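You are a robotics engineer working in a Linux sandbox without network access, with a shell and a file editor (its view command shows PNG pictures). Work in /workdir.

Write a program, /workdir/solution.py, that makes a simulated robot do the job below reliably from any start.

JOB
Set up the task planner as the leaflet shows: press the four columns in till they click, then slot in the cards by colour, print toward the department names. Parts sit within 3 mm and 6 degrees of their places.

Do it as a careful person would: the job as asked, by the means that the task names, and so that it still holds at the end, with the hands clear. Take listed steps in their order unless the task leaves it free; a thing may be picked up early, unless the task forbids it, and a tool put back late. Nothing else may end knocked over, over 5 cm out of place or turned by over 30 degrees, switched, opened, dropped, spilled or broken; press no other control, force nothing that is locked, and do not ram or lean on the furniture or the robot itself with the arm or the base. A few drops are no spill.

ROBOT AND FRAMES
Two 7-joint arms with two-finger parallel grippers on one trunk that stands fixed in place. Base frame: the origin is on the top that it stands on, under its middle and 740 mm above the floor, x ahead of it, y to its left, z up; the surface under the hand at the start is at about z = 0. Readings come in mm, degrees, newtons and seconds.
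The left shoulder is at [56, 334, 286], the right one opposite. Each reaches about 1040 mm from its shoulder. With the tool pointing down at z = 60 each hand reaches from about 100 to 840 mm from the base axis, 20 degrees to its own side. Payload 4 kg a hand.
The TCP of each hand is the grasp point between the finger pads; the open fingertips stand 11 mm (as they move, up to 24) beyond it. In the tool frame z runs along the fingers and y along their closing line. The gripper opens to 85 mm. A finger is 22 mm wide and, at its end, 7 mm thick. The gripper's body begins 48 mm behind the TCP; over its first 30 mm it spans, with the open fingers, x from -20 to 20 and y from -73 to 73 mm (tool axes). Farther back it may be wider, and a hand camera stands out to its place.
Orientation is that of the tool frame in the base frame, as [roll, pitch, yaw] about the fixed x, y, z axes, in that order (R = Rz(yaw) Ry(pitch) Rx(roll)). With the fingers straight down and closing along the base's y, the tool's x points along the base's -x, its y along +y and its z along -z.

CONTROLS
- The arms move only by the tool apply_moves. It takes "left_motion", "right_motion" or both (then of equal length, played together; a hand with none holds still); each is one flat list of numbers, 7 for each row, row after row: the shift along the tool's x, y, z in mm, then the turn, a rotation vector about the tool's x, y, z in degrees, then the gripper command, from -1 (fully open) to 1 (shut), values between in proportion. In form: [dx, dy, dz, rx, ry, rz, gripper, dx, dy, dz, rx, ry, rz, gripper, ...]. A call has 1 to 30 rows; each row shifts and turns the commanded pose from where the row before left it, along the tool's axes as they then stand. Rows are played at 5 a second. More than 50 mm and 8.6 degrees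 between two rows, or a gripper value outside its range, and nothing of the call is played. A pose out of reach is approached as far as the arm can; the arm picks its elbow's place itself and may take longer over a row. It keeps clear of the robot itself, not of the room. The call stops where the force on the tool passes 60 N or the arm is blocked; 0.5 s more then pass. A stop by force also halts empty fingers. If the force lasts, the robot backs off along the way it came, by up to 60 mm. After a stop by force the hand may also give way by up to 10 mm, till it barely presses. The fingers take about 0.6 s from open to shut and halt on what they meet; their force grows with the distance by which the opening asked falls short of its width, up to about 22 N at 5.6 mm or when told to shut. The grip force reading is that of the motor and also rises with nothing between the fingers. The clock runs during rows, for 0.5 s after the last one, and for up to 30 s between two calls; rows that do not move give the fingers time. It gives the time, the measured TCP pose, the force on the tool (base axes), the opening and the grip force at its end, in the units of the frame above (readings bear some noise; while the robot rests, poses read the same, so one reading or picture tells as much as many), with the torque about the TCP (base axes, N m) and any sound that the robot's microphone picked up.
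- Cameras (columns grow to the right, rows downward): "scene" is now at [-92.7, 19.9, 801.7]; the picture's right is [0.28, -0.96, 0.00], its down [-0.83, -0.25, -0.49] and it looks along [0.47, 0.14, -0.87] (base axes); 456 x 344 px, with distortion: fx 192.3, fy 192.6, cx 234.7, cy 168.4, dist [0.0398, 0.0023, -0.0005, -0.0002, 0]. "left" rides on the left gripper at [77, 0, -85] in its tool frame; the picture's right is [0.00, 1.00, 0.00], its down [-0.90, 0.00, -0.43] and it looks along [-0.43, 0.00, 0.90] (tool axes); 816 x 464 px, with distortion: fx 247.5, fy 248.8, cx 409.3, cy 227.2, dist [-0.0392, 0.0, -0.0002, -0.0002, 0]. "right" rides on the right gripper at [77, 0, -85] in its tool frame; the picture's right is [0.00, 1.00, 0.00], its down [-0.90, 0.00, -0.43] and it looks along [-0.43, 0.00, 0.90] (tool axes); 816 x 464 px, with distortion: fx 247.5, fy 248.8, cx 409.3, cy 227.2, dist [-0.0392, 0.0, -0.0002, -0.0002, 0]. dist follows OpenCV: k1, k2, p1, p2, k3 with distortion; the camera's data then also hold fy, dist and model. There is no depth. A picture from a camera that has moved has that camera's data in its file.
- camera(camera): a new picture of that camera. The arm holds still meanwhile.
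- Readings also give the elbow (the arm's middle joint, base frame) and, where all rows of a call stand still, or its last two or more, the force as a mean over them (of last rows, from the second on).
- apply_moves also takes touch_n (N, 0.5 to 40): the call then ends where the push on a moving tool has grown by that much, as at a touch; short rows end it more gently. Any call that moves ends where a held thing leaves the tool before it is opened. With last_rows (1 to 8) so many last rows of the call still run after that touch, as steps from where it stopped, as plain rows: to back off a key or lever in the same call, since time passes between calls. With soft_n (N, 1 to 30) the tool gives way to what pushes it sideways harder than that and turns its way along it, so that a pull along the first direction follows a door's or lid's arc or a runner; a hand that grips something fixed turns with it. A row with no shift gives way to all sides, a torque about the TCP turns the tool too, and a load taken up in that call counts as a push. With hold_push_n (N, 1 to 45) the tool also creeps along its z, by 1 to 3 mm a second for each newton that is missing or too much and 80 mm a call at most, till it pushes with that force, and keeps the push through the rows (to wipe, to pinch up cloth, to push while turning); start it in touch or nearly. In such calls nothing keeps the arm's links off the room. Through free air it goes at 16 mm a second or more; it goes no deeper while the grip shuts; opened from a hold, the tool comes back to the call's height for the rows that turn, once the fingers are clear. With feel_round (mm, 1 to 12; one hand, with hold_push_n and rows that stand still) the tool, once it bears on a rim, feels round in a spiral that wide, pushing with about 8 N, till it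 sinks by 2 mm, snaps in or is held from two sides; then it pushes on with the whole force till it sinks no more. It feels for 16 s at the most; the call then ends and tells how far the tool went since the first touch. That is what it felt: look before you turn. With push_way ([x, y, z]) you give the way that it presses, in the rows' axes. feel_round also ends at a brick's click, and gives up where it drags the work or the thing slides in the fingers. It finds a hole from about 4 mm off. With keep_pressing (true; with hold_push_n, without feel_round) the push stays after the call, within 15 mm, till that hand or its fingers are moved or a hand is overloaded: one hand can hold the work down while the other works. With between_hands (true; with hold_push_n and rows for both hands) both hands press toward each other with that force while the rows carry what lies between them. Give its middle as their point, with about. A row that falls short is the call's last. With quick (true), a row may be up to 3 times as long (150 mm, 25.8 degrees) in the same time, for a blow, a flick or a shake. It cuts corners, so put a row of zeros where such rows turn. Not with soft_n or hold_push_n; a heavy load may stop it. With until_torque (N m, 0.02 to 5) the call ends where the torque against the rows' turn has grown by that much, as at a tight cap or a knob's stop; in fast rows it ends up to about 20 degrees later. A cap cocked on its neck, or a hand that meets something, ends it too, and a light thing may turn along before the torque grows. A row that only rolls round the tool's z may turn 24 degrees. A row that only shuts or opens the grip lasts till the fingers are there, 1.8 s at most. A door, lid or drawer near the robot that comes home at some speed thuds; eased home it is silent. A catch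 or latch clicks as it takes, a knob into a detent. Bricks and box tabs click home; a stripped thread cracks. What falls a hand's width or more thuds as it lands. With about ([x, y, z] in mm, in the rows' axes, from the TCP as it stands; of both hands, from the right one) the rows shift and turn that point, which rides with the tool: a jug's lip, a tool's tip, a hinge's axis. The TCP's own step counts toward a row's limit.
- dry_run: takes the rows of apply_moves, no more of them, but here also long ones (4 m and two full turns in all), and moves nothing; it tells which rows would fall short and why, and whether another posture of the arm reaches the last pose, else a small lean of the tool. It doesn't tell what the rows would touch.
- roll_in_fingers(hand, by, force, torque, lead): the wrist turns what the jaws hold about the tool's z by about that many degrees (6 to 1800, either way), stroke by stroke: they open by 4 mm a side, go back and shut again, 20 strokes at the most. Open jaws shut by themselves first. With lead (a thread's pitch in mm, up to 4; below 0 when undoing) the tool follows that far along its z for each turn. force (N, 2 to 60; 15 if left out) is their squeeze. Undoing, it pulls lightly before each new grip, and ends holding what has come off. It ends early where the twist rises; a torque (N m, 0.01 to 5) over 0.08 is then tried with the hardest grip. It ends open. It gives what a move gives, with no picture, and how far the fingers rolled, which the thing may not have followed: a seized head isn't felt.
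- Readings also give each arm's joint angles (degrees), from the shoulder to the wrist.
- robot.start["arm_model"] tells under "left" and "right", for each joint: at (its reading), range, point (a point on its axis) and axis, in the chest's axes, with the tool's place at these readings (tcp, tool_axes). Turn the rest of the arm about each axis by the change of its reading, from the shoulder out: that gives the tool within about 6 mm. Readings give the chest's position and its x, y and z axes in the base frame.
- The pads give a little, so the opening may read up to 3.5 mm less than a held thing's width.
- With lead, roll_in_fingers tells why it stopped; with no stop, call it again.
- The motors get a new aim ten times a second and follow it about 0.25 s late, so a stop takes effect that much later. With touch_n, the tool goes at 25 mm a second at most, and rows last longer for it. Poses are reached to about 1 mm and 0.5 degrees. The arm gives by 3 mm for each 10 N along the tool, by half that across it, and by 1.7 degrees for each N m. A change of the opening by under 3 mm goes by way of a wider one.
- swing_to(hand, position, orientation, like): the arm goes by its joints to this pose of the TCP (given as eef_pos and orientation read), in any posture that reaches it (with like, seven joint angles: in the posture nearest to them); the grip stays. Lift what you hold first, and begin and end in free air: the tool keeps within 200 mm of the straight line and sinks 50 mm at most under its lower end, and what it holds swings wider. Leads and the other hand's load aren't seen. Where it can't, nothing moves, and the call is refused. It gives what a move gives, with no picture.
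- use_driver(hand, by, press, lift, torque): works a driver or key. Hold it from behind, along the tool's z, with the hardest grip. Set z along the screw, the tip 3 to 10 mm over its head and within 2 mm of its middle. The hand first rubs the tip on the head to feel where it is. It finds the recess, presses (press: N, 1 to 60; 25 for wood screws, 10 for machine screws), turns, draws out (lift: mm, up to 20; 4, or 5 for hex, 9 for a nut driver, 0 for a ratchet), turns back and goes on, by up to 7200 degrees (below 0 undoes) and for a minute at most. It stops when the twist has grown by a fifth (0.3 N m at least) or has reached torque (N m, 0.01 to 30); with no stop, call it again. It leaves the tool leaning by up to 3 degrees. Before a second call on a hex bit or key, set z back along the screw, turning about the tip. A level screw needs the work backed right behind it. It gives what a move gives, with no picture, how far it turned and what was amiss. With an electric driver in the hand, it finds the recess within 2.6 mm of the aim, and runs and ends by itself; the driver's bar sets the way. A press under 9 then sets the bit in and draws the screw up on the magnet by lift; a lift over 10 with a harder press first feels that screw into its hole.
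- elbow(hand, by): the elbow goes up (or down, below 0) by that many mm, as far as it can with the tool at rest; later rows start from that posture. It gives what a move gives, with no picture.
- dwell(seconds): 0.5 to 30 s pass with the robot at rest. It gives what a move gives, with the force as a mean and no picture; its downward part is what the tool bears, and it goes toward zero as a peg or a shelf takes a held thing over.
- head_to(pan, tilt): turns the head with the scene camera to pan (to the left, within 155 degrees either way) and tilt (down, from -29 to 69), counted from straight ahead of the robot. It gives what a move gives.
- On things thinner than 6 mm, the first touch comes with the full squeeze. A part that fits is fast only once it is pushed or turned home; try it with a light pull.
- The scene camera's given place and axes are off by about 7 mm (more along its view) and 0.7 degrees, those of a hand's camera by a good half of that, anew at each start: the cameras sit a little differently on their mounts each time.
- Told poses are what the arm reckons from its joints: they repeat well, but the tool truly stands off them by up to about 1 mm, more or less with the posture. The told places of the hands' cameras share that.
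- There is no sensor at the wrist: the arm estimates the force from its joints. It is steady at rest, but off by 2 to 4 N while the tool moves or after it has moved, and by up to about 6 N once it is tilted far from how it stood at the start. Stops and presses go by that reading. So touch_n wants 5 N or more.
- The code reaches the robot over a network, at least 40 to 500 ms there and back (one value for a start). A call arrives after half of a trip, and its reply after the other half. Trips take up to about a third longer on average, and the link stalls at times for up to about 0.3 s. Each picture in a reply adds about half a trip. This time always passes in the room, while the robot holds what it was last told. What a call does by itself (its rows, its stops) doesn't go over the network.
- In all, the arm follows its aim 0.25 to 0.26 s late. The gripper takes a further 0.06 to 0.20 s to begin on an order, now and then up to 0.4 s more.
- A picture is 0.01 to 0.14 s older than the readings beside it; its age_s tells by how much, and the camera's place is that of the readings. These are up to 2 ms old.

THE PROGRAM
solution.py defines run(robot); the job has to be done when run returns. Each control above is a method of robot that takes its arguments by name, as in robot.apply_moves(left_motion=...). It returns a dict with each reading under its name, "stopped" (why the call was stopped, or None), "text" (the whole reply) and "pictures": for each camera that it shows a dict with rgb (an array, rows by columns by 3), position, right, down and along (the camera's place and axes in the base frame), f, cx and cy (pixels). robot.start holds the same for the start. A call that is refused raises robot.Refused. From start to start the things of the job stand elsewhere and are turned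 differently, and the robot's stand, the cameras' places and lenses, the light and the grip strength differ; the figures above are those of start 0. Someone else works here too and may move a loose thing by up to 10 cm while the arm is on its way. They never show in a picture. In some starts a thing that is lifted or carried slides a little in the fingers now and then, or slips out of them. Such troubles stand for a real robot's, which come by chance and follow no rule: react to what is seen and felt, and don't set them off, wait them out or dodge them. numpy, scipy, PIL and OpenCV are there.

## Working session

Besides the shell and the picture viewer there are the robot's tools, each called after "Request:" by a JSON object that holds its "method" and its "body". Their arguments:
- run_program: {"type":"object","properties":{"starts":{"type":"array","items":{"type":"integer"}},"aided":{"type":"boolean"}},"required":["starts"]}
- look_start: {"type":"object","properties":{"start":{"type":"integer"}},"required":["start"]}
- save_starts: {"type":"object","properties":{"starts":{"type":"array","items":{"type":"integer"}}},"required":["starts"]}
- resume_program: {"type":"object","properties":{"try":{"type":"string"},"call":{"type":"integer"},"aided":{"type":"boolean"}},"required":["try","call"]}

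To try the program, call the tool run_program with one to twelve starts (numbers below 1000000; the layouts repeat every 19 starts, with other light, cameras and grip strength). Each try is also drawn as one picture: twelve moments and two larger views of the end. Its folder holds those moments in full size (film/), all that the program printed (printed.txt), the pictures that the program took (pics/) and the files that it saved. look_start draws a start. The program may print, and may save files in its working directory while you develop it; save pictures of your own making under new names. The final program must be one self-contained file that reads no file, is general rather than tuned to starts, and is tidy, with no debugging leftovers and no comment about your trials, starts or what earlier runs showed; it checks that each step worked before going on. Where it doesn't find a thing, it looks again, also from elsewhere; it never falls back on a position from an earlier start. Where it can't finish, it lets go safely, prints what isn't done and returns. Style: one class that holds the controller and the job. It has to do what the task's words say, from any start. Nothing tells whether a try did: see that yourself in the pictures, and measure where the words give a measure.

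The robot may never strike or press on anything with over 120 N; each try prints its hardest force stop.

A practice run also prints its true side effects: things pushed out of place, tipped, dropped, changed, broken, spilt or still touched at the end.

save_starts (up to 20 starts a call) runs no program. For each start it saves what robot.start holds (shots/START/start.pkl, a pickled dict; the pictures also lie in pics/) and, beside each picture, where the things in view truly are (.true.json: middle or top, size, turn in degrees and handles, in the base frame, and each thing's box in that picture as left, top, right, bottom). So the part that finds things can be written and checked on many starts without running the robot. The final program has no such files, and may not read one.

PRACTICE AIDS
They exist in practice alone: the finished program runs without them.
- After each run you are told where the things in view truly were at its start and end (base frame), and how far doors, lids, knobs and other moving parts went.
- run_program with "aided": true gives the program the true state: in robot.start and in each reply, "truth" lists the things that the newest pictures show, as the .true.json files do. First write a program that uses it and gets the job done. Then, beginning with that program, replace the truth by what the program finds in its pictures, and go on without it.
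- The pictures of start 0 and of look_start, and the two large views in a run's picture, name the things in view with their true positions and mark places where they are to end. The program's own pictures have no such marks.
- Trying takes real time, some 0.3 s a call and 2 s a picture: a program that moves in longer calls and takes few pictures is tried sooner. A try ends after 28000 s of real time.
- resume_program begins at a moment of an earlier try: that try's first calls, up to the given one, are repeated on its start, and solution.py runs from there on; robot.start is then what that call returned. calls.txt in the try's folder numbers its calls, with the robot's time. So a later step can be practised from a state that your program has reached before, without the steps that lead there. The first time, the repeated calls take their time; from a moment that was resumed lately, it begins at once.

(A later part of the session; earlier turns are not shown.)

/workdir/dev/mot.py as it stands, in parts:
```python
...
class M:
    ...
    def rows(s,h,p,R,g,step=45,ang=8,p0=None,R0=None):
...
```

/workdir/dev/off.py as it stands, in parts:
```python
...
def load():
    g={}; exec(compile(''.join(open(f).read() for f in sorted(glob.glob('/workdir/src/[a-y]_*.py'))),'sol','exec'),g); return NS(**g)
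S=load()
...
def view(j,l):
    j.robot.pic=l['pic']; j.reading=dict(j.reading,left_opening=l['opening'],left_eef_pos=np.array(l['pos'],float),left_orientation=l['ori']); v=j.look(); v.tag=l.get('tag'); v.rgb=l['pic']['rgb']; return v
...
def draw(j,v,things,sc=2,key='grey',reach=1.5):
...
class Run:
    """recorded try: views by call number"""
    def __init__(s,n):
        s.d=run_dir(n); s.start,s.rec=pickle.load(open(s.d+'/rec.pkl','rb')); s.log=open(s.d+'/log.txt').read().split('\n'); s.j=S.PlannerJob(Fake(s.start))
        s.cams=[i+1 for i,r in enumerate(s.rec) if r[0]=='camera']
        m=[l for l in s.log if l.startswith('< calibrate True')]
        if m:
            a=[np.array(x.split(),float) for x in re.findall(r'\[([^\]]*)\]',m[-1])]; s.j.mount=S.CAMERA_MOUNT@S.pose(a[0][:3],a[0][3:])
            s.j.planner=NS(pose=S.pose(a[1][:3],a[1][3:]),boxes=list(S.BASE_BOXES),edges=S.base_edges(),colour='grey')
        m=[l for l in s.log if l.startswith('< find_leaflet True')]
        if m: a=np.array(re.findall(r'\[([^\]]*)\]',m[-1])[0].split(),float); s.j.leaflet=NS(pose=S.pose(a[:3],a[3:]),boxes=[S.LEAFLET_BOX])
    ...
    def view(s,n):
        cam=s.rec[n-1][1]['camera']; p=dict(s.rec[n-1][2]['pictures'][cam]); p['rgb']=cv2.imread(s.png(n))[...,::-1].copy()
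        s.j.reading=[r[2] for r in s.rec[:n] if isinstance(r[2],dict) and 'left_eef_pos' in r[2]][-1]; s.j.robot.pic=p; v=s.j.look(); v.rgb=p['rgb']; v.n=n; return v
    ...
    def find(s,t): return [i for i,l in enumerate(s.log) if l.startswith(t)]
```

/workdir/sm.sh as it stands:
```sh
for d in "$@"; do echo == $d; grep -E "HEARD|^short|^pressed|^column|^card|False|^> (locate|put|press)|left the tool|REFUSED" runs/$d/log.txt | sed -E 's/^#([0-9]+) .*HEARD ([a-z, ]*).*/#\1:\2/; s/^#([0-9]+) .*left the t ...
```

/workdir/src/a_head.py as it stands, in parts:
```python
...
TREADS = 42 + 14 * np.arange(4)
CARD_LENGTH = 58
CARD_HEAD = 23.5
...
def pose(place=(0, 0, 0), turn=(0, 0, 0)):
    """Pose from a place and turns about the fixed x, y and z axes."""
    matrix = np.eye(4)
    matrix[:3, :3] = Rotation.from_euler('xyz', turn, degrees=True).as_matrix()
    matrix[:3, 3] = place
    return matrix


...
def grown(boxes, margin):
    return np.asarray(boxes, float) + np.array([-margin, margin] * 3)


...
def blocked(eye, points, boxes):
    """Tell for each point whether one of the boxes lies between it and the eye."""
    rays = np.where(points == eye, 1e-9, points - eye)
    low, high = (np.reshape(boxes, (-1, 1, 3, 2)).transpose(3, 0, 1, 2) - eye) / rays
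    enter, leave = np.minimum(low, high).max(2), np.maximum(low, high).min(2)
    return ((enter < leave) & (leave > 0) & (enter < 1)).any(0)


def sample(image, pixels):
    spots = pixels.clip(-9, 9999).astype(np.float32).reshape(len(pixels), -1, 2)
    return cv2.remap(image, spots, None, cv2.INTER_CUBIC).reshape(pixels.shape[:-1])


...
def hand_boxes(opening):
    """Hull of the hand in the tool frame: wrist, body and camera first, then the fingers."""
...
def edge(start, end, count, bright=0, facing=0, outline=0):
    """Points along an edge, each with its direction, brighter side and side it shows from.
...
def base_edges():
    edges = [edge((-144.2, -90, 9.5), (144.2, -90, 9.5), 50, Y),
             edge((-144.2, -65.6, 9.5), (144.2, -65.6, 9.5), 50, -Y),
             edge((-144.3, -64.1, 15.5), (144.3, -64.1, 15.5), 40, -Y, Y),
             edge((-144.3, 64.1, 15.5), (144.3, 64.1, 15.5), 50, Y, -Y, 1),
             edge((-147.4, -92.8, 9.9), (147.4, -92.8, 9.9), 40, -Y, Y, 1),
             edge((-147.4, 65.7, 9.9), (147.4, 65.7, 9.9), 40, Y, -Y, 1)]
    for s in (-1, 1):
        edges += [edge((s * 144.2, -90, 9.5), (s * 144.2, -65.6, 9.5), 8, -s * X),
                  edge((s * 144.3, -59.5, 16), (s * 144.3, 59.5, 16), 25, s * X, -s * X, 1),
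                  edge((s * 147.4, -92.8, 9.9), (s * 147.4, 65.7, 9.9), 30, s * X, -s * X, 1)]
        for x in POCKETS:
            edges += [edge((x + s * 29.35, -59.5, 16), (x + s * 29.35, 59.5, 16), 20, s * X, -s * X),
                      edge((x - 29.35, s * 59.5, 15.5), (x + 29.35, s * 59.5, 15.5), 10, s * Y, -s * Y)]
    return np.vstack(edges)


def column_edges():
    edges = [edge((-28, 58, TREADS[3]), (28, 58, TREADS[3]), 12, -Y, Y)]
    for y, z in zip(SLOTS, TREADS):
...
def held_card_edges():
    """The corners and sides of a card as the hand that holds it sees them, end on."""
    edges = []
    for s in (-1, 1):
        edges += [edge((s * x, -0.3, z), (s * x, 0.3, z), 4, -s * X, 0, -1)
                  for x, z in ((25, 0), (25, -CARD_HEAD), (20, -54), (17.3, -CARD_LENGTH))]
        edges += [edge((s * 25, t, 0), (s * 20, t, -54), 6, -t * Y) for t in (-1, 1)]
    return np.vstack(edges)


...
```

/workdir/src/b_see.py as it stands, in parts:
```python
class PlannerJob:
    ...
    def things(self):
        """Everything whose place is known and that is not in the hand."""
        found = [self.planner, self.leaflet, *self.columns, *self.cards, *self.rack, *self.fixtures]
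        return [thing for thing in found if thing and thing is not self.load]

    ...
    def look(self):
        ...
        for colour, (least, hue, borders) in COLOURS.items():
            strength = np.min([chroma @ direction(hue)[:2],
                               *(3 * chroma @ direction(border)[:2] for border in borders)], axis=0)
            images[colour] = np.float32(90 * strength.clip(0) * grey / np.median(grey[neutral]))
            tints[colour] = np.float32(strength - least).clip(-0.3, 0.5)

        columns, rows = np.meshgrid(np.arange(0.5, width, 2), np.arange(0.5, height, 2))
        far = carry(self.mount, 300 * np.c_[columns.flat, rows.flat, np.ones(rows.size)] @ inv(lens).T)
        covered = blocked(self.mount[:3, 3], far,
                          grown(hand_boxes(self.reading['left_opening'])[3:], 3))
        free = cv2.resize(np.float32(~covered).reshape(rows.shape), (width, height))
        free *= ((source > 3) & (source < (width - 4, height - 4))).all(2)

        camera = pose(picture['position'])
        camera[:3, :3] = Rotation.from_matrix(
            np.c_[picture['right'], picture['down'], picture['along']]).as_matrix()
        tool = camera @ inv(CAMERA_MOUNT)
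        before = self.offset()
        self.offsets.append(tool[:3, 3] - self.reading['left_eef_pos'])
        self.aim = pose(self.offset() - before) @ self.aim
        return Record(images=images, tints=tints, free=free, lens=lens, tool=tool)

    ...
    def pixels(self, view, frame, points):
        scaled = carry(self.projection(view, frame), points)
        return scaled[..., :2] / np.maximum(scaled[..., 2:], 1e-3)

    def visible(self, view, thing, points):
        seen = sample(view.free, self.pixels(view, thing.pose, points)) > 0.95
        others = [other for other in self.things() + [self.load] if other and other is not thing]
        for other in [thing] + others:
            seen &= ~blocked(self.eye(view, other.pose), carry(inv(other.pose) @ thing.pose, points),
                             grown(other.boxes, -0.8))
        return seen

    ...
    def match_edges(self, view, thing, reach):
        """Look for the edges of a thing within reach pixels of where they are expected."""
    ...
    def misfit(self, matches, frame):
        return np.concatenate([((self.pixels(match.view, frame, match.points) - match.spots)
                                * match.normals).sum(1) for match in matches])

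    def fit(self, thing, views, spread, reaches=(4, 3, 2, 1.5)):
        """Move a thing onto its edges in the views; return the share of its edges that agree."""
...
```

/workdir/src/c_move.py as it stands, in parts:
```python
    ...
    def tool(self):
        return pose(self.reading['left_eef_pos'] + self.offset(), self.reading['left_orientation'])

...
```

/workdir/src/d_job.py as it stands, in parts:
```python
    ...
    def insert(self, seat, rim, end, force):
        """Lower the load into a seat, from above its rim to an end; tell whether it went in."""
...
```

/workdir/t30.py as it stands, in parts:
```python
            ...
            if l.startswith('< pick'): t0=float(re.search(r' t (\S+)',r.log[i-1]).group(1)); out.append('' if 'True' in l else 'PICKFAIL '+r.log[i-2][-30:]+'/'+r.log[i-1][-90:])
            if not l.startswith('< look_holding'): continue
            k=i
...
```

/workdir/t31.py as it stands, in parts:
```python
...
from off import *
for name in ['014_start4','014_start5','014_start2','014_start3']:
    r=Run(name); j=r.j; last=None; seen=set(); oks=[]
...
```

```bash
cd /workdir && python3 t30.py 014_start0 014_start1 014_start2 014_start3 014_start4 2>&1 | grep -v PICKFAIL | sed 's/\. / /g; s/  */ /g; s/\.\]/]/g; s/\[ /[/g; s/-0 /0 /g' | cut -c1-170 | head -150
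```

```text
== 014_start0
column 3 [2 tilt 20.0 
 +8s true None est [0 0 -2.9 1.6 0 0 ] 0.73
 +14s true None est [-0.1 0.8 -1.7 0.9 -0.1 0 ] 0.62 ['-1.00']
column 2 [4 tilt 0.0 
 +10s true None est [-0.3 -0.2 -0.6 0.1 0 0 ] 0.91
 +16s true None est [-0.4 -0.3 -0.4 0.2 0 0 ] 0.81 ['0.40']
column 1 [2 tilt 10.0 
 +9s true None est [-0.3 -0.2 0.5 0.2 -0.2 0.1] 0.89
 +16s true None est [-0.3 -0.2 0.5 0.2 -0.2 0.1] 0.89 ['5.60']
column 0 [3 tilt 0.0 
 +7s true None est [0.3 0.3 -0.2 -0.2 0 -0.2] 0.64
 +13s true None est [0.2 0.2 -0.3 -0.2 0 -0.3] 0.68 ['0.10']
card (2, 3) tilt 0.0 
 +10s true [-0.7 -0.5 -5.6] 0 est [0.9 -0.4] 1.00
 +13s true [-0.6 -0.1 -5.8] 0 est [1.2 -0.4] 1.00
 +20s true [-0.6 -0.3 -5.8] 1 est [1.2 -0.4] 1.00 ['34.70', '17.90']
card (3, 2) tilt -5.0 
 +10s true [0.2 -0.6 -7.7] 0 est [2 -0.3] 1.00
 +14s true [-0.5 -0.7 -8.3] 0 est [2.2 -0.4] 1.00
 +21s true [-0.1 -0.5 -8.1] 0 est [2.2 -0.3] 1.00
 +29s true [-0.8 -0.3 -8 ] 0 est [2.2 -0.2] 1.00 ['37.00', '37.40', '18.30']
== 014_start1
column 3 [tilt 5.0 
 +7s true None est [0 0 0 0 0 0] 0.50
 +13s true None est [0 0 0 0 0 0] 0.53 ['1.20']
column 2 [4 tilt 0.0 
 +17s true None est [-0.1 -0.1 -1 -0.6 0.1 -0.1] 0.84
 +23s true None est [0 -0.1 -1.5 -1.7 0.2 -0.2] 0.88 ['-1.00']
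column 1 [2 tilt 5.0 
 +10s true None est [0 0.3 -0.1 -0.2 0 -0.1] 0.89
 +16s true None est [0 0.2 0.1 -0.2 0 0 ] 0.88 ['-0.70']
column 0 [4 tilt 0.0 
 +7s true None est [0 0 0 0 0 0] 0.56
 +13s true None est [0 0 0 0 0 0] 0.59 ['0.50']
card (0, 2) tilt 0.0 
 +10s true [-0.8 -1.3 -0.1] 0 est [0.8 0 ] 0.94
 +14s true [-1 -0.6 0.5] 0 est [0.8 0.1] 1.00 ['17.70']
card (0, 0) tilt 0.0 
 +9s true [-0.3 -1.1 0.1] 0 est [1.4 0.1] 1.00 ['16.90']
card (2, 0) tilt 0.0 
 +9s true [-1.4 -1.4 0.8] 0 est [0.4 0.1] 1.00 ['17.70']
== 014_start2
column 3 [1 tilt 35.0 
 +8s true None est [0.1 -4.3 -5 5.4 0 0.1] 0.69
 +14s true None est [0 -4.4 -5.2 5.6 0.1 0 ] 0.69
 +22s true None est [0 -4.4 -5.2 5.6 0.1 0 ] 0.26
 +31s true None est [0 -4.4 -5.2 5.6 0.1 0 ] 0.23
 +40s true None est [0 -4.4 -5.2 5.6 0.1 0 ] 0.25 ['6.50', '6.10', '4.60', '4.40', '4.10', '4.10']
column 3 [1 tilt 35.0 
 +8s true None est [0 0 0 0 0 -0] 0.39
 +14s true None est [0 0 0 0 0 -0] 0.39 ['-0.20']
column 2 [tilt 0.0 
 +8s true None est [0 0 0 0 0 0] 0.53
 +15s true None est [0 0 0 0 0 0] 0.55
 +22s true None est [0 0 0 0 0 0] 0.51
 +30s true None est [0 0 0 0 0 0] 0.49
 +38s true None est [-0.5 1.6 0.7 0.9 0 -0.2] 0.62 ['6.60', '5.90', '6.10', '1.40']
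column 1 [4 tilt 0.0 
 +6s true None est [0 0 0 0 0 0] 0.56
 +12s true None est [0 0 0 0 0 0] 0.60 ['0.60']
column 0 [2 tilt 30.0 
 +10s true None est [-0.1 1.1 0.5 0.7 0.1 0.1] 0.62
 +16s true None est [-0.2 1 0.5 0.8 0.2 0.2] 0.66 ['-0.00']
card (1, 3) tilt 0.0 
 +9s true [-0.3 1 0.1] 0 est [-1.9 0 ] 1.00 ['17.40']
card (0, 2) tilt 0.0 
 +9s true [-0.1 1.2 -4.1] 1 est [0.2 0 ] 1.00
 +13s true [0 1.3 -3.8] 1 est [0.2 0.1] 1.00 ['18.50']
card (1, 2) tilt 0.0 
 +9s true [0.2 1.1 -3.7] 1 est [0.8 0 ] 1.00
 +13s true [0.2 0.8 -4 ] 0 est [0.7 0.1] 1.00 ['18.20']
card (3, 2) tilt 0.0 
 +8s true [0.7 1.4 0 ] 0 est [-1 0.1] 1.00 ['17.40']
card (2, 1) tilt 0.0 
 +8s true [0.7 1.5 1.2] 0 est [-1.2 0 ] 1.00
 +13s true [0.8 1.4 0.3] 0 est [-1 0] 1.00 ['17.90']
card (2, 0) tilt 0.0 
 +9s true [-0.9 1.8 -9.3] 2 est [1.9 0 ] 1.00
 +14s true [-0.8 1.5 -10.2] 2 est [2.2 -0.2] 1.00
 +21s true [-0.6 1.1 -9.6] 2 est [2.4 -0.1] 1.00
 +28s true [-0.4 1.1 -9.9] 2 est [2.2 0 ] 1.00 ['40.30', '39.90', '17.90']
card (3, 0) tilt 0.0 
 +8s true [-0.2 1.4 0.1] 0 est [-2.2 0.1] 1.00
 +13s true [-0.4 1.2 -0.2] 0 est [-2.2 0.1] 1.00 ['17.70']
== 014_start3
column 3 [2 tilt 20.0 
 +11s true None est [-0.1 0.1 -0.9 -0.1 -0.1 0 ] 0.79
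 +17s true None est [-0.2 0.2 -1 -0.2 -0.1 0 ] 0.80 ['-0.60']
column 2 [2 tilt 0.0 
 +12s true None est [-0.1 -0.3 -0.3 0.9 -0.1 0.3] 0.93
 +18s true None est [-0.1 -0.3 -0.4 0.8 -0.1 0.3] 0.95 ['0.20']
column 1 [3 tilt 0.0 
 +9s true None est [0 0 0 0 0 0] 0.52
 +15s true None est [0 0 0 0 0 0] 0.47
 +25s true None est [0 0 0 0 0 0] 0.46
 +33s true None est [-0.3 1.5 2.3 0 0 0.1] 0.62
 +42s true None est [-0.3 1.5 2.3 0 0 0.1] 0.49 ['5.10', '5.60', '8.40', '0.80']
column 0 [3 tilt 0.0 
 +5s true None est [0.3 0.8 -0.9 -0.1 0.1 0.1] 0.73
 +12s true None est [0.5 0.7 -1 -0.1 0.1 0.2] 0.72 ['-0.30']
card (2, 2) tilt 0.0 
 +6s true [-1.5 -0.9 -3.8] 0 est [0.6 -0.4] 1.00
 +10s true [-1.9 -1.5 -3.7] 0 est [0.4 -0.5] 1.00 ['18.20']
== 014_start4
column 3 [2 tilt 35.0 
 +7s true None est [-0.3 0.8 1.4 0.5 -0.1 -0.1] 0.62
 +13s true None est [-0.3 0.8 1.4 0.5 -0.1 -0.1] 0.60 ['0.70']
column 2 [4 tilt 25.0 
 +7s true None est [0 0 0 0 0 0] 0.48
 +13s true None est [0 0 0 0 0 0] 0.45 ['5.30']
column 1 [tilt 0.0 
 +8s true None est [0 -0.5 -0.8 -0.4 0 0.1] 0.75
 +13s true None est [0.1 -0.5 -0.6 -0.5 -0.1 0.2] 0.73 ['0.50']
column 0 [2 tilt 0.0 
 +12s true None est [0.2 -0.8 -1 -0.2 0 0 ] 0.77
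 +18s true None est [0.1 -1.1 -0.8 -0.8 0 0 ] 0.73 ['-0.10']
card (0, 3) tilt 0.0 
 +9s true [-0.7 -0.8 -5.6] 0 est [-1.2 0.1] 0.69
 +12s true [-0.7 -0.7 -5 ] 0 est [-1.8 0.1] 0.88 ['18.60']
card (1, 3) tilt 0.0 
 +10s true [-0.8 -0.5 0.1] 0 est [1.5 0.1] 1.00
 +12s true [-0.5 -0.4 0.6] 0 est [1.5 0 ] 1.00 ['18.00']
card (2, 3) tilt 10.0 
 +9s true [-1 -0.7 -0.1] 0 est [0.7 0.1] 1.00 ['17.60']
card (3, 3) tilt 25.0 
 +12s true [-0.9 -0.9 -1.2] 0 est [0.8 0.1] 0.80 ['17.00']
card (0, 2) tilt 0.0 
 +9s true [-1.6 -1.1 0 ] 0 est [0.6 -0.1] 0.94 ['18.30']
card (1, 2) tilt 0.0 
 +10s true [-0.7 0 -0.7] 0 est [1.3 -0.1] 0.81 ['18.00']
card (3, 2) tilt 35.0 
 +7s true [-1.7 -1 -7.2] 1 est [-5.9 0.3] 0.88
 +11s true [-2.1 -1 -7.9] 1 est [-7.7 0.5] 0.88
 +16s true [-1.5 -1.1 -8 ] 1 est [-7.8 0.5] 0.94
 +22s true [-1.4 -1 -8 ] 1 est [-8.2 0.6] 0.94
 +28s true [-1.7 -0.8 -7.4] 1 est [-8.2 0.5] 0.94 ['42.20', '42.10', '42.10', '40.90', '42.10', '42.20']
card (3, 2) tilt 35.0 
 +7s true [-8.2 -0.9 17.6] 42 est [0 -0] 0.29
 +11s true [-7.9 -0.3 18.4] 42 est [0 -0] 0.29 ['18.40']
card (0, 1) tilt -5.0 
 +11s true [-1.1 -0.5 1.1] 0 est [1.2 0.2] 1.00
 +16s true [-1.6 -0.6 1.1] 0 est [0.8 0 ] 1.00 ['18.00']
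card (1, 1) tilt 0.0 
 +9s true [-0.9 -1 0.3] 0 est [1.9 0 ] 0.94
 +13s true [-0.7 -0.9 0.1] 0 est [1.4 0 ] 1.00 ['18.30']
card (2, 1) tilt 5.0 
 +15s true [-0.9 -0.8 -0.3] 0 est [0.8 0 ] 1.00 ['18.40']
card (3, 1) tilt 25.0 
 +12s true [-0.8 -1.1 -1.6] 0 est [1.6 0.2] 1.00 ['17.90']
```

```bash
cd /workdir && cat > t32.py <<'E'
import sys; sys.path.insert(0,'dev')
from off import *
def arr(l,k): a=np.array(re.findall(r'\[([^\]]*)\]',l)[k].split(),float); return S.pose(a[:3],a[3:])
def holds(name):
    r=Run(name); heads=sorted(r.find('card ')+r.find('column '))
    for a,b in zip(heads,heads[1:]+[len(r.log)]):
        if not r.log[a].startswith('column'): continue
        g=arr(r.log[a],1); ns=[]
        for i in range(a,b):
            if r.log[i].startswith('< look_holding'):
                k=i
                while not r.log[k].startswith('#'): k-=1
                ns.append(int(r.log[k].split()[0][1:]))
        yield r,r.log[a][:8],g,ns
if __name__=='__main__':
    ims=[]
    for name,idx,k in [('014_start2',0,1),('014_start2',0,2),('014_start2',2,1),('014_start3',2,1)]:
        r,t,g,ns=list(holds(name))[idx]; v=r.view(ns[k]); j=r.j
        c=NS(pose=v.tool@np.linalg.inv(g),colour='grey',boxes=S.COLUMN_BOXES,edges=S.column_edges())
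        q=j.fit(c,[v],(1,4,4,4,.7,.7),(9,6,4,3,2,1.5)); print(t,ns[k],q)
        im=draw(j,v,[c],2); ims.append(im[130:730,416:1216])
    cv2.imwrite('o.png',np.vstack([np.hstack(ims[:2]),np.hstack(ims[2:])]))
E
python3 t32.py
```

```text
column 3 64 0.7
column 3 69 0.23376623376623376
column 2 139 0.532608695652174
column 1 112 0.4772727272727273
```

View /workdir/o.png

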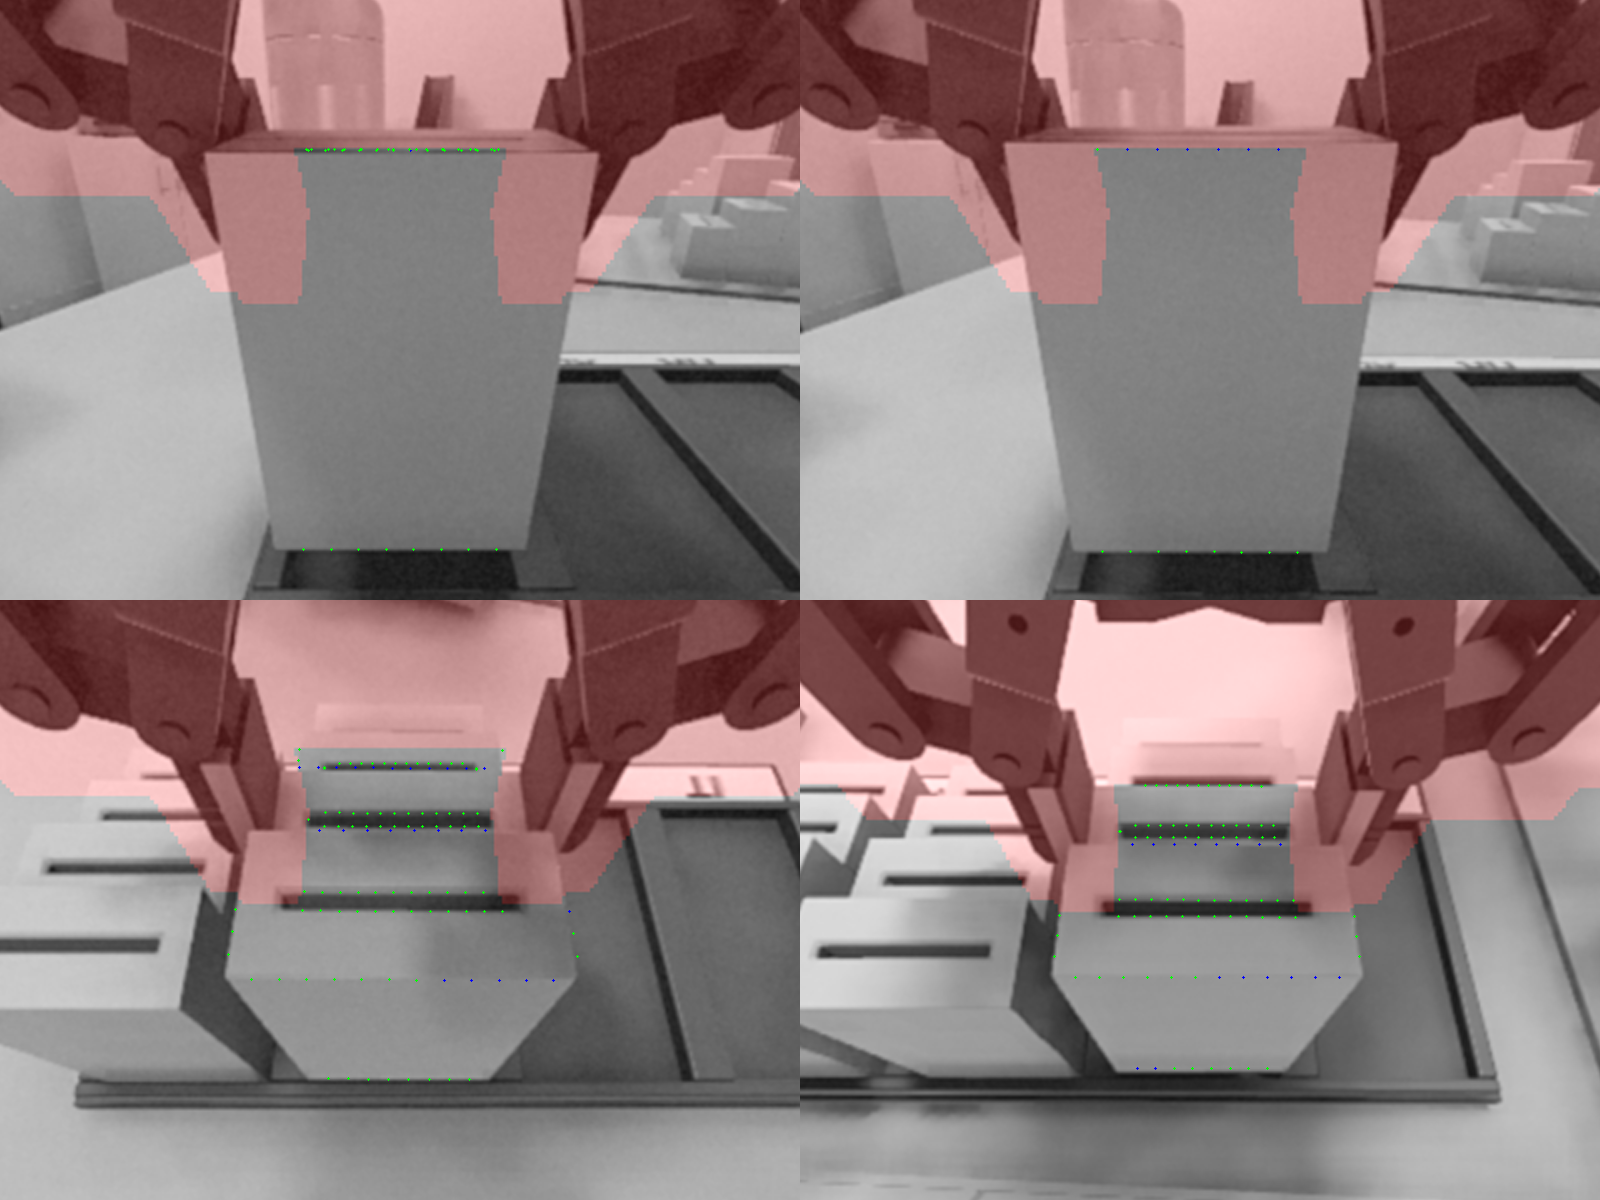

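```bash
cd /workdir && for s in 0 1 2 3 4; do sh sm.sh 014_start$s | cut -c1-760; done; grep -n "^> press_at" -A9 runs/014_start1/log.txt | grep -E "HEARD|pressed" | cut -c1-150
```

```text
== 014_start0
locate_cards | column 3 t20. #66:snap s-1.0 | column 2 #88:snap s0.4 #89:pop | column 1 t10. #110:snap s5.6 | column  #132:snap s0.1 #133:pop press_at #141:snap p-2.1T press_at p-1.1T press_at #157:snap p-2.0T | c03 s18.5 p-0.7T | c13 s18.1 p-1.0T | c23 s34.7 #226:pop s17.9 p-1.1T press_at p-1.3T press_at p-1.3T press_at p-1.2T press_at p-0.9T press_at p-1.3T press_at p-6.4T press_at p-1.3T press_at p-0.7T | c33 s18.0 p-1.2T | c02 s17.5 p-0.6T | c12 s18.3 p-0.7T | c22 s17.1 #380:snap p-1.1T | c32 t-5. s37.0 s37.4 s18.3 p-0.8T | c01 locate_planner find_base False s18.1 p-0.9T | c11 s18.1 p-0.9T | c21 #479:LOST pick False | c21 s17.9 p-1.0T | c31 t15. s18.8 p-1.3T | c0 s18.1 p-0.7T | c2 s17.2 p-0.7T | c3 t15. s19.3 p-0.9T 
== 014_start1
locate_cards | column 3 t5. #68:snap s1.2 | column 2 #91:snap s-1.0 #92:pop | column 1 t5. #113:snap s-0.7 | column  #135:snap s0.5 press_at #144:snap p-2.6T | c03 s18.2 p-0.5T | c13 s17.9 p-0.7T | c23 s17.1 p-1.0T | c33 s17.9 p-1.0T | c02 s17.7 p-0.8T | c12 s18.0 p-0.6T | c22 s18.1 p-0.6T | c32 s18.0 p-0.6T | c01 s17.9 p-0.7T | c11 s18.1 p-0.8T | c21 s17.3 p-0.7T | c31 s18.5 p-0.5T | c0 s16.9 p-1.2T | c2 s17.7 p-0.9T | c3 t10. s17.7 p-1.4T 
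== 014_start2
locate_cards | column 3 t35. s6.5 s6.1 s4.6 s4.4 s4.1 s4.1 insert False put_back | column 3 t35. #119:snap s-0.2 | column 2 s6.6 s5.9 s6.1 #155:snap s1.4 | column 1 #177:snap s0.6 | column  t30. #200:snap s-0.0 #201:pop press_at p-0.8T press_at p-0.8T press_at #225:snap p-0.6T | c03 s17.6 p-0.7T | c13 s17.4 p-0.5T | c23 s18.1 p-0.9T | c33 s16.9 p-1.2T | c02 pick False | c02 s18.5 p-0.4T | c12 s18.2 p-0.4T | c22 s18.2 p-0.9T | c32 s17.4 p-0.9T | c01 s17.6 p-0.5T | c11 s18.5 p-0.7T | c21 pick False | c21 s17.9 p-0.5T | c31 s18.2 p-0.5T | c0 s18.0 p-0.6T | c2 s40.3 s39.9 s17.9 p-0.8T | c3 s17.7 p-0.7T 
== 014_start3
locate_cards | column 3 t20. #68:snap s-0.6 | column 2 #91:snap s0.2 #92:pop | column 1 s5.1 s5.6 s8.4 #128:snap s0.8 #129:pop | column  #151:snap s-0.3 #152:pop press_at #160:snap p-1.0T press_at #168:snap p-0.7T press_at #176:snap p-1.2T | c03 s18.2 p-0.3T | c13 s17.7 p-0.8T | c23 s17.5 p-1.0T | c33 s18.5 p-0.4T | c02 s18.6 p-0.6T | c12 s17.2 p-0.9T | c22 s18.2 p-0.5T | c32 s17.4 p-0.7T | c01 s18.0 p-0.4T | c11 s17.9 p-0.6T | c21 s18.4 p-0.8T | c31 s18.7 p-0.5T | c0 t15. s18.4 p-1.2T | c2 s17.8 p-0.7T | c3 s18.0 p-1.2T 
== 014_start4
locate_cards find_columns False [275.4 759.4 6.8 0.3 0.9 -89.2] [420.2 759.8 6.4 0.6 0.6 -89.4] [255.4 872.8 6.7 0.9 -0.7 61.4] find_columns False [275.9 758.8 6.4 0.1 0.6 -89.4] [255.8 872.8 6.6 0.6 -0.6 61.3] [421. 758.1 5.1 0.6 -1. -89.6] find_columns False [275.7 758.7 6.4 0. 0.4 -89.4] [256. 872.3 6.6 0.2 -0.2 61.5] [421. 758.1 5.1 0.6 -0.9 -89.5] | column 3 t35. #76:snap s0.7 | column 2 t25. #98:snap s5.3 | column 1 #121:snap s0.5 | column  #143:snap s-0.1 | c03 s18.6 p-0.7T | c13 s18.0 p-1.1T | c23 t10. s17.6 p-1.6T | c33 t25. s17.0 p-1.3T | c02 s18.3 p-0.7T | c12 s18.0 p-1.2T | c22 t10. #287:LOST pick False |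 c22 t10. s17.3 p-1.0T | c32 t35. s42.2 s42.1 s42.1 s40.9 s42.1 s42.2 insert False put_back | c32 t35. s18.4 p25.3T | c32 t25. sight Fal
255-#144 apply 19 14 t 340.50 [227.8  99.  115. ] F [-2.   1.7  2.4] o 0.00  HEARD snap STOP stopped in row 19 (left hand): the force on the tool chan
256-pressed -2.60 True 4
```

```bash
cd /workdir && cat > t33.py <<'E'
import sys; sys.path.insert(0,'dev')
from off import *
r=Run('014_start5')
for n in (95,96): print(n,r.rec[n-1][2]['text'][:900],'\n')
for name in ['014_start0','014_start2','014_start4']:
    r=Run(name)
    for i in r.find('< pick False'): print(name,r.log[i-2][:110],'|',r.log[i-1][:200])
E
python3 t33.py | sed 's/  */ /g'; cat runs/014_start5/printed.txt | tail -5; ls runs/014_start5/film
```

```text
95 t: 217.8
left_eef_pos: [308.5, 252.7, 368.2]
left_orientation: [-179.4, -39.2, 93.5]
left_contact_force: [-0.7, -1.7, -1.4]
left_torque: [0.35, -0.05, -0.04]
left_opening: 55.9
left_gripper_force: 42.3
left_joint angles: [91.5, 14.9, 58.6, 97.5, 18.5, 98.5, -125.9]
left_elbow: [64.8, 216.1, 690.8]
right_eef_pos: [237.7, -583.8, 379.7]
right_orientation: [179.9, 0.2, 95.2]
right_contact_force: [0.4, 0.5, -1.7]
right_torque: [-0.17, 0.23, -0.03]
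right_opening: 85.3
right_gripper_force: 0.0
right_joint angles: [-42.5, -1.1, 12.5, 94.2, 0.2, 86.6, 150.2]
right_elbow: [50.9, -328.8, 706.9]
left joints allow a turn about the tool's z of: [310.0, -150.0]
chest position: [0.0, 0.1, 285.7]
chest axes: [[1.0, 0.0, 0.0], [0.0, 1.0, 0.0], [0.0, 0.0, 1.0]]
head pan, tilt: [18.5, 55.8] 

96 t: 219.1
left_eef_pos: [347.1, 241.0, 368.3]
left_orientation: [-179.3, -39.3, 93.6]
left_contact_force: [-0.5, -0.7, 0.6]
left_torque: [0.03, 0.22, 0.25]
left_opening: 45.5
left_gripper_force: 0.0
left_joint angles: [83.8, 21.0, 57.8, 91.3, 16.0, 97.6, -119.1]
left_elbow: [85.0, 176.0, 676.9]
right_eef_pos: [237.6, -583.8, 379.8]
right_orientation: [179.8, 0.2, 95.2]
right_contact_force: [0.3, 1.0, -1.3]
right_torque: [-0.24, 0.21, 0.07]
right_opening: 85.3
right_gripper_force: 0.0
right_joint angles: [-42.5, -1.1, 12.5, 94.2, 0.2, 86.6, 150.2]
right_elbow: [50.9, -328.8, 706.9]
left joints allow a turn about the tool's z of: [310.0, -140.0]
chest position: [0.0, 0.1, 285.7]
chest axes: [[1.0, 0.0, 0.0], [0.0, 1.0, 0.0], [0.0, 0.0, 1.0]]
head pan, tilt: [18.5, 55.8]
heard: thud 

014_start0 #478 apply 4 t 1098.90 [ 362.6 -156.8 70.7] F [-1.2 -1. 2. ] o 2.20 | #479 apply 7 t 1101.40 [ 363. -157. 120.1] F [-1.4 -1. 1.7] o 0.00 STOP stopped in row 7 (left hand): the held thing left the tool; the commanded pose is now the measured one
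014_start2 #322 apply 4 t 702.10 [ 235.6 -124.5 71.4] F [0.4 2.7 0.2] o 2.00 | #323 apply 7 t 704.30 [ 235.6 -123.9 120.8] F [ 0.7 0.5 -1.1] o 0.00 
014_start2 #465 apply 4 t 1018.60 [ 302.2 -125.2 70.9] F [ 0.6 0.4 -0.2] o 2.00 | #466 apply 7 t 1020.80 [ 302.1 -125.5 120.5] F [-0.9 1.3 -1.5] o 0.00 
014_start4 #286 apply 4 t 647.40 [370.6 209.8 72.2] F [ 1.3 0.8 -0.8] o 2.00 | #287 apply 7 t 649.60 [370.5 210.8 117.3] F [-1.5 -1.2 -0.2] o 0.00 STOP stopped in row 7 (left hand): the held thing left the tool; the commanded pose is now the measured one
Stopped: loose columns not found
0 of 4 columns and 0 of 15 cards
real 255 sim 366.5 calls 141 {'thud': 1, 'sight False': 1, 'insert False': 2, 'locate_': 2, 'REFUSED': 6}
00_0s.png
01_30s.png
02_53s.png
03_67s.png
04_104s.png
05_126s.png
06_161s.png
07_190s.png
08_226s.png
09_260s.png
10_317s.png
11_367s.png
```

```bash
cd /workdir && cp -r src src_v14 && python3 - <<'E'
import re
def sub(f,a,b):
    s=open(f).read(); assert s.count(a)==1,(f,a,s.count(a)); open(f,'w').write(s.replace(a,b))
f='src/a_head.py'
sub(f,'''    for s in (-1, 1):
        edges += [edge((s * 28, -58, 0), (s * 28, 58, 0), 12, 0, s * X),
                  edge((-28, s * 58, 0), (28, s * 58, 0), 8, 0, s * Y)]
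    return np.vstack(edges)
''','''    for s in (-1, 1):
        edges += [edge((s * 28, -58, 0), (s * 28, 58, 0), 12, 0, s * X),
                  edge((-28, s * 58, 0), (28, s * 58, 0), 8, 0, s * Y)]
    return np.vstack(edges)


def held_column_edges():
    """The edges of a column with its upright corners, which tell how it hangs in the hand."""
    return np.vstack([column_edges(), *(
        edge((s * 28, y, 0), (s * 28, y, z), z // 4, 0, -s * X)
        for s in (-1, 1) for y, z in ((-58, TREADS[0]), (58, TREADS[3])))])
''')
sub(f,'''    """The corners and sides of a card as the hand that holds it sees them, end on."""
    edges = []
    for s in (-1, 1):
        edges += [edge((s * x, -0.3, z), (s * x, 0.3, z), 4, -s * X, 0, -1)
                  for x, z in ((25, 0), (25, -CARD_HEAD), (20, -54), (17.3, -CARD_LENGTH))]
        edges += [edge((s * 25, t, 0), (s * 20, t, -54), 6, -t * Y) for t in (-1, 1)]
    return np.vstack(edges)
''','''    """The two faces of a card as the hand that holds it sees them, end on."""
    return np.vstack([edge((s * 25, t, -8), (s * 25, t, -CARD_HEAD), 6, -t * Y)
                      for s, t in product((-1, 1), repeat=2)]
                     + [edge((s * 20, t, -38), (s * 20, t, -54), 4, -t * Y)
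                        for s, t in product((-1, 1), repeat=2)])
''')
f='src/b_see.py'
sub(f,'''        covered = blocked(self.mount[:3, 3], far,
                          grown(hand_boxes(self.reading['left_opening'])[3:], 3))
        free = cv2.resize(np.float32(~covered).reshape(rows.shape), (width, height))
        free *= ((source > 3) & (source < (width - 4, height - 4))).all(2)
''','''        fingers = grown(hand_boxes(self.reading['left_opening'])[3:], 3)
        covered = blocked(self.mount[:3, 3], far, fingers).reshape(rows.shape)
        inside = np.float32(((source > 3) & (source < (width - 4, height - 4))).all(2))
        free = inside * cv2.resize(np.float32(~covered), (width, height))
''')
sub(f,'''        return Record(images=images, tints=tints, free=free, lens=lens, tool=tool)''',
'''        return Record(images=images, tints=tints, inside=inside, free=free, lens=lens, tool=tool,
                      hand=Record(pose=tool, boxes=grown(fingers, 0.8)))''')
sub(f,'''        seen = sample(view.free, self.pixels(view, thing.pose, points)) > 0.95
        others = [other for other in self.things() + [self.load] if other and other is not thing]
        for other in [thing] + others:''','''        seen = sample(view.inside, self.pixels(view, thing.pose, points)) > 0.95
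        others = [other for other in self.things() + [self.load] if other and other is not thing]
        for other in [thing, view.hand, *others]:''')
E
cat > t34.py <<'E'
from t32 import *
from itertools import product
inv=np.linalg.inv
def best(j,v,g,guesses):
    out=[]
    for slide,rot in guesses:
        c=NS(pose=v.tool@inv(g)@S.pose((0,9,60-slide),(rot,0,0))@S.pose((0,-9,-60)),colour='grey',boxes=S.COLUMN_BOXES,edges=S.held_column_edges())
        q=j.fit(c,[v],(1,4,4,4,.7,.7),(9,6,4,3,2,1.5)); e=g@inv(v.tool)@c.pose
        out.append((q,np.r_[e[:3,3],S.Rotation.from_matrix(e[:3,:3]).as_euler('xyz',degrees=True)],c))
    return out
if __name__=='__main__':
  for name in sys.argv[1:]:
    for r,t,g,ns in holds(name):
        for n in ns[:4]:
            v=r.view(n); o=best(r.j,v,g,list(product((0,7,14),(0,-5,5)))); b=max(o,key=lambda x:x[0])
            print(name[-1],t[-1],n,'t%.0f h%.0f'%tuple(S.Rotation.from_matrix(g[:3,:3]).as_euler('xyz',degrees=True)[1:]),'best %.2f'%b[0],b[1].round(1),' '.join('%.0f'%(100*x[0]) for x in o))
E
time python3 t34.py 014_start0 014_start1 014_start2 014_start3 014_start4 | sed 's/\. / /g; s/  */ /g; s/\.\]/]/g; s/\[ /[/g; s/-0 /0 /g'
```

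```text
0 3 62 t20 h90 best 0.72 [0.2 1.8 -0.5 0.6 0.1 -0.1] 72 72 46 57 34 67 57 39 54
0 3 64 t20 h90 best 0.73 [0.4 1.8 -0.9 0.6 0 0.1] 73 72 53 51 33 70 49 29 47
0 2 83 t0 h-90 best 0.94 [-0.2 0 -0.8 0.2 -0.1 0 ] 79 80 79 88 92 86 94 59 93
0 2 85 t0 h-90 best 0.84 [-0.4 0.1 -0.5 0.4 0 0.1] 82 82 82 82 82 82 82 84 83
0 1 105 t10 h-90 best 0.92 [0 0.1 0.3 0.2 -0.4 0.1] 90 91 90 92 92 92 52 51 47
0 1 107 t10 h-90 best 0.91 [0 0.1 0.4 0.2 -0.4 0 ] 90 90 91 90 90 52 54 48 51
0 0 127 t0 h90 best 0.74 [0.8 0.1 -0.5 0 -0.3 -0.1] 73 72 74 73 30 73 40 40 45
0 0 129 t0 h90 best 0.78 [0.9 0.1 -0.2 -0.1 -0.4 -0.2] 78 78 75 78 49 76 42 44 51
1 3 63 t5 h90 best 0.68 [0.2 -0.2 -0.9 0 -0.1 -0.2] 68 68 63 63 67 62 30 28 37
1 3 65 t5 h90 best 0.67 [0.2 -0.1 -0.8 0 -0.1 -0.3] 67 62 65 62 65 63 30 31 30
1 2 86 t0 h-90 best 0.85 [-0.3 -0.1 -0.8 0 0.2 -0.1] 84 84 82 84 84 85 33 39 30
1 2 88 t0 h-90 best 0.86 [-0.2 -0.4 -1.5 -0.7 0.2 -0.1] 84 84 84 84 86 84 84 82 28
1 1 108 t5 h-90 best 0.88 [0 0.1 -0.3 -0.3 -0.1 -0.1] 88 88 88 87 87 30 33 37 36
1 1 110 t5 h-90 best 0.91 [0.1 0 0.1 -0.1 -0.1 -0.1] 88 90 91 89 89 32 36 42 33
1 0 130 t0 h90 best 0.75 [0.2 -0.2 -0.4 0.1 -0.1 -0.2] 74 73 74 75 64 42 27 26 33
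1 0 132 t0 h90 best 0.75 [0.3 0.1 -0.1 0.1 -0.1 -0.2] 75 75 75 75 75 48 27 27 32
2 3 62 t35 h90 best 0.98 [0 0.2 1.2 0.2 0.1 0 ] 68 67 98 46 44 79 46 41 48
2 3 64 t35 h90 best 1.00 [0 0.2 1.1 0.2 0.1 0 ] 77 65 100 45 44 48 51 51 51
2 3 69 t35 h90 best 0.98 [-0.1 1.6 0.9 1.6 0.3 0 ] 98 98 96 45 43 45 47 45 49
2 3 74 t35 h90 best 0.98 [-0.2 3.3 0.9 3.3 0.3 0 ] 98 96 98 51 48 50 49 27 51
2 3 115 t35 h90 best 0.97 [0.2 -0.1 0.9 -0.1 -0.1 -0.2] 97 60 97 45 46 75 44 42 42
2 3 117 t35 h90 best 0.98 [0.2 0 0.9 -0.1 -0.1 -0.1] 98 70 98 46 45 74 44 44 43
2 2 137 t0 h90 best 0.84 [0 1.1 -0.7 0.2 0.1 -0.1] 84 83 84 83 83 83 41 42 46
2 2 139 t0 h90 best 0.83 [0.1 1.1 -0.5 0.2 0 -0.1] 83 83 82 83 83 83 38 40 45
2 2 143 t0 h90 best 0.69 [0 2.1 -0.7 1.1 0 -0.2] 68 69 68 68 69 67 41 43 49
2 2 148 t0 h90 best 0.71 [0 2.1 -0.6 1.1 0.1 -0.1] 70 71 70 70 70 70 28 30 39
2 1 172 t0 h90 best 0.54 [0.1 -0.8 0.1 -1 0 0 ] 51 52 52 54 51 44 39 38 45
2 1 174 t0 h90 best 0.75 [0.1 -0.3 -0.8 -0.5 0 -0.1] 75 74 74 75 75 40 41 45 45
2 0 196 t30 h-90 best 0.70 [-0.3 1.3 0.3 0.5 0.2 -0.1] 69 70 69 30 36 32 24 34 29
2 0 198 t30 h-90 best 0.74 [-0.3 1 0.4 0.4 0.2 0 ] 72 74 72 34 32 32 33 29 34
3 3 64 t20 h-90 best 0.82 [-0.2 -0.1 -0.8 -0.3 -0.1 -0.1] 82 79 82 80 78 27 33 35 34
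3 3 66 t20 h-90 best 0.83 [-0.2 -0.1 -0.9 -0.4 -0.2 0 ] 83 81 83 83 65 30 38 36 26
3 2 86 t0 h-90 best 0.95 [-0.2 0.5 -0.4 0.9 0 0.3] 94 94 93 94 95 94 95 52 43
3 2 88 t0 h-90 best 0.94 [-0.1 0.4 -0.4 0.9 -0.1 0.3] 93 93 93 94 92 93 93 51 49
3 1 110 t0 h90 best 0.72 [0.4 0.9 0.3 0.3 -0.1 0 ] 71 69 72 71 47 72 42 41 42
3 1 112 t0 h90 best 0.73 [0.5 1 0.3 0.3 -0.1 0.1] 72 72 72 71 73 72 41 44 41
3 1 117 t0 h90 best 0.73 [0.5 1 0.3 0.3 -0.2 0 ] 73 73 73 71 73 70 39 44 62
3 1 121 t0 h90 best 0.67 [0.5 1.1 0.3 0.5 -0.1 0.1] 63 62 67 67 65 67 39 41 61
3 0 146 t0 h90 best 0.81 [0.3 0.6 -1.1 -0.1 0.1 0.1] 80 80 80 81 80 80 39 34 38
3 0 148 t0 h90 best 0.80 [0.3 0.6 -1 -0.1 0.2 0.1] 80 80 80 80 80 80 37 35 41
4 3 72 t35 h-90 best 0.64 [-0.1 0.8 1.3 0.3 0.1 -0.1] 64 64 36 36 34 37 35 34 25
4 3 74 t35 h-90 best 0.58 [-0.1 0.6 1.3 0.1 0.1 -0.1] 58 55 58 36 39 33 34 32 32
4 2 94 t25 h-90 best 0.66 [0.1 1.4 -4.9 2 0.2 0.2] 26 34 63 66 66 65 39 38 42
4 2 96 t25 h-90 best 0.67 [0.2 1.1 -4.8 1.8 -0.1 0.2] 31 35 66 66 67 65 37 36 39
4 1 116 t0 h-90 best 0.84 [0.3 -0.2 -1 0.3 -0.2 0.2] 80 81 78 82 84 83 78 48 77
4 1 118 t0 h-90 best 0.78 [0.4 -0.6 -0.9 -0.2 -0.3 0.2] 75 74 75 76 75 76 78 77 72
4 0 138 t0 h-90 best 0.80 [0.2 -0.8 -1.1 0 0 0 ] 80 80 80 78 79 79 42 54 46
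4 0 140 t0 h-90 best 0.80 [0.4 -1.3 -1.3 -0.6 -0.2 0 ] 74 74 72 76 76 76 80 80 41
real	0m17.326s
user	0m21.930s
sys	0m0.492s
```

```bash
cd /workdir && cat > t35.py <<'E'
from t32 import *
inv=np.linalg.inv
def replay(name):
    r=Run(name); j=r.j; st=pickle.load(open(r.d+'/states.pkl','rb')); heads=sorted(r.find('card ')+r.find('column '))
    for a,b in zip(heads,heads[1:]+[len(r.log)]):
        if 'None' in r.log[a]: continue
        k=max(i for i in r.find('STATE') if i<a); s=pickle.loads(st[int(r.log[k].split()[1])]); g=arr(r.log[a],1); kind=r.log[a].split()[0]
        for i in range(a,b):
            if r.log[i].startswith('< look_holding'):
                k=i
                while not r.log[k].startswith('#'): k-=1
                n=int(r.log[k].split()[0][1:]); j.planner=NS(**vars(s['planner'])); j.mount=s['mount']; j.leaflet=s['leaflet']
                v=r.view(n); ih=inv(arr(r.log[i],0))
                j.load=NS(pose=v.tool@ih,boxes=S.COLUMN_BOXES if kind=='column' else S.CARD_BOXES,width=0,colour=r.log[i-1].split()[1])
                yield r,j,v,n,r.log[a][:11],g,kind,r.log[i+1]
                j.load=None
if __name__=='__main__':
  for name in sys.argv[1:]:
    qs=[];cs=[]
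    for r,j,v,n,t,g,kind,old in replay(name):
        P=j.planner.pose; q=j.fit(j.planner,[v],(5,5,1,.1,.1,2),(6,4,2,1.5)); m=j.match_edges(v,j.planner,1.5); ok=(abs(j.misfit([m],j.planner.pose))<.6).sum(); qs.append(q)
        tilt=S.Rotation.from_matrix(g[:3,:3]).as_euler('xyz',degrees=True)[1]
        if q<.66 or m.tried<120: print(name[-1],t,n,'t%.0f'%tilt,'q %.2f'%q,ok,m.tried,len(j.planner.edges),(inv(P)@j.planner.pose)[:3,3].round(1),old.split()[2])
        if kind=='card':
            c=j.load; c.pose=P0=v.tool@inv(g); c.edges=S.held_card_edges(); q=j.fit(c,[v],(.01,1,.01,.01,.01,.01),(5,3,2)); cs.append((q,(inv(P0)@c.pose)[1,3]))
    print(name,'planner',np.percentile(qs,[0,10,50,100]).round(2),'card',np.percentile(cs,[0,5,50,100],axis=0).T.round(2).tolist())
E
time python3 t35.py 014_start0 014_start1 014_start2 014_start3 014_start4 | sed 's/\. / /g; s/  */ /g; s/\.\]/]/g; s/\[ /[/g; s/-0 /0 /g' | head -70
```

```text
0 column 1 [2 107 t10 q 0.62 303 496 1252 [0.7 0 0.9] 0.67
0 card (0, 1) 427 t0 q 0.60 139 204 1868 [0.5 0.9 0.9] 0.60
0 card (0, 1) 439 t0 q 0.64 151 204 1868 [0.3 1.2 1 ] 0.64
014_start0 planner [0.6 0.72 0.82 0.99] card [[1.0, 1.0, 1.0, 1.0], [-0.44, -0.41, -0.29, 0.62]]
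1 column 1 [2 110 t5 q 0.66 339 520 1252 [0.4 -0.2 0.8] 0.69
1 column 0 [4 132 t0 q 0.64 253 400 1560 [0 0.3 -0.4] 0.61
014_start1 planner [0.64 0.74 0.88 0.98] card [[1.0, 1.0, 1.0, 1.0], [-0.13, -0.12, -0.03, 0.13]]
2 column 3 [1 69 t35 q 0.62 127 208 636 [0.4 1.1 0.3] 0.63
2 column 3 [1 74 t35 q 0.66 138 208 636 [0.3 2.7 0.5] 0.68
2 column 3 [1 79 t35 q 0.65 135 207 636 [0.5 2.5 0.3] 0.66
2 column 3 [1 84 t35 q 0.65 132 205 636 [0.3 0.2 0.4] 0.69
2 column 3 [1 89 t35 q 0.64 132 208 636 [0.2 1.9 0.5] 0.68
2 card (3, 1) 502 t0 q 0.65 153 204 1868 [0.2 -0.1 0.1] 0.64
014_start2 planner [0.62 0.66 0.84 0.97] card [[1.0, 1.0, 1.0, 1.0], [-0.18, -0.1, 0.04, 0.16]]
3 card (3, 1) 434 t0 q 0.65 152 200 1868 [0.3 0.5 0 ] 0.64
3 card (3, 0) 504 t0 q 0.64 148 198 1868 [0.5 0.6 0.4] 0.63
014_start3 planner [0.64 0.76 0.84 0.99] card [[0.9, 1.0, 1.0, 1.0], [-0.5, -0.49, -0.41, -0.26]]
4 card (0, 1) 618 t-5 q 0.61 142 193 1868 [0.8 0.6 0.7] 0.61
4 card (3, 0) 786 t-45 q 0.25 59 66 1868 [-0.5 -0.5 0.1] 0.24
4 card (3, 0) 796 t-45 q 0.21 47 60 1868 [-0.4 -0.4 0 ] 0.18
4 card (3, 0) 874 t-45 q 0.24 57 65 1868 [-0.9 -1 0 ] 0.23
4 card (3, 0) 881 t-45 q 0.22 51 64 1868 [-0.6 -0.6 0 ] 0.19
4 card (3, 0) 888 t-45 q 0.22 51 65 1868 [-0.2 -0.3 0.1] 0.20
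4 card (3, 0) 996 t-45 q 0.24 56 66 1868 [-0.5 -0.6 0 ] 0.22
4 card (3, 0) 1006 t-45 q 0.23 54 66 1868 [-0.6 -0.7 0 ] 0.21
4 card (3, 0) 1013 t-45 q 0.25 59 67 1868 [-0.4 -0.5 0 ] 0.23
4 card (3, 0) 1081 t-45 q 0.25 58 67 1868 [-0.5 -0.4 0 ] 0.22
4 card (3, 0) 1091 t-45 q 0.22 51 64 1868 [-0.3 -0.5 0 ] 0.21
014_start4 planner [0.21 0.24 0.83 0.96] card [[0.42, 0.7, 0.89, 1.0], [-1.09, -0.1, 0.1, 0.43]]
real	1m4.915s
user	1m25.962s
sys	0m2.244s
```

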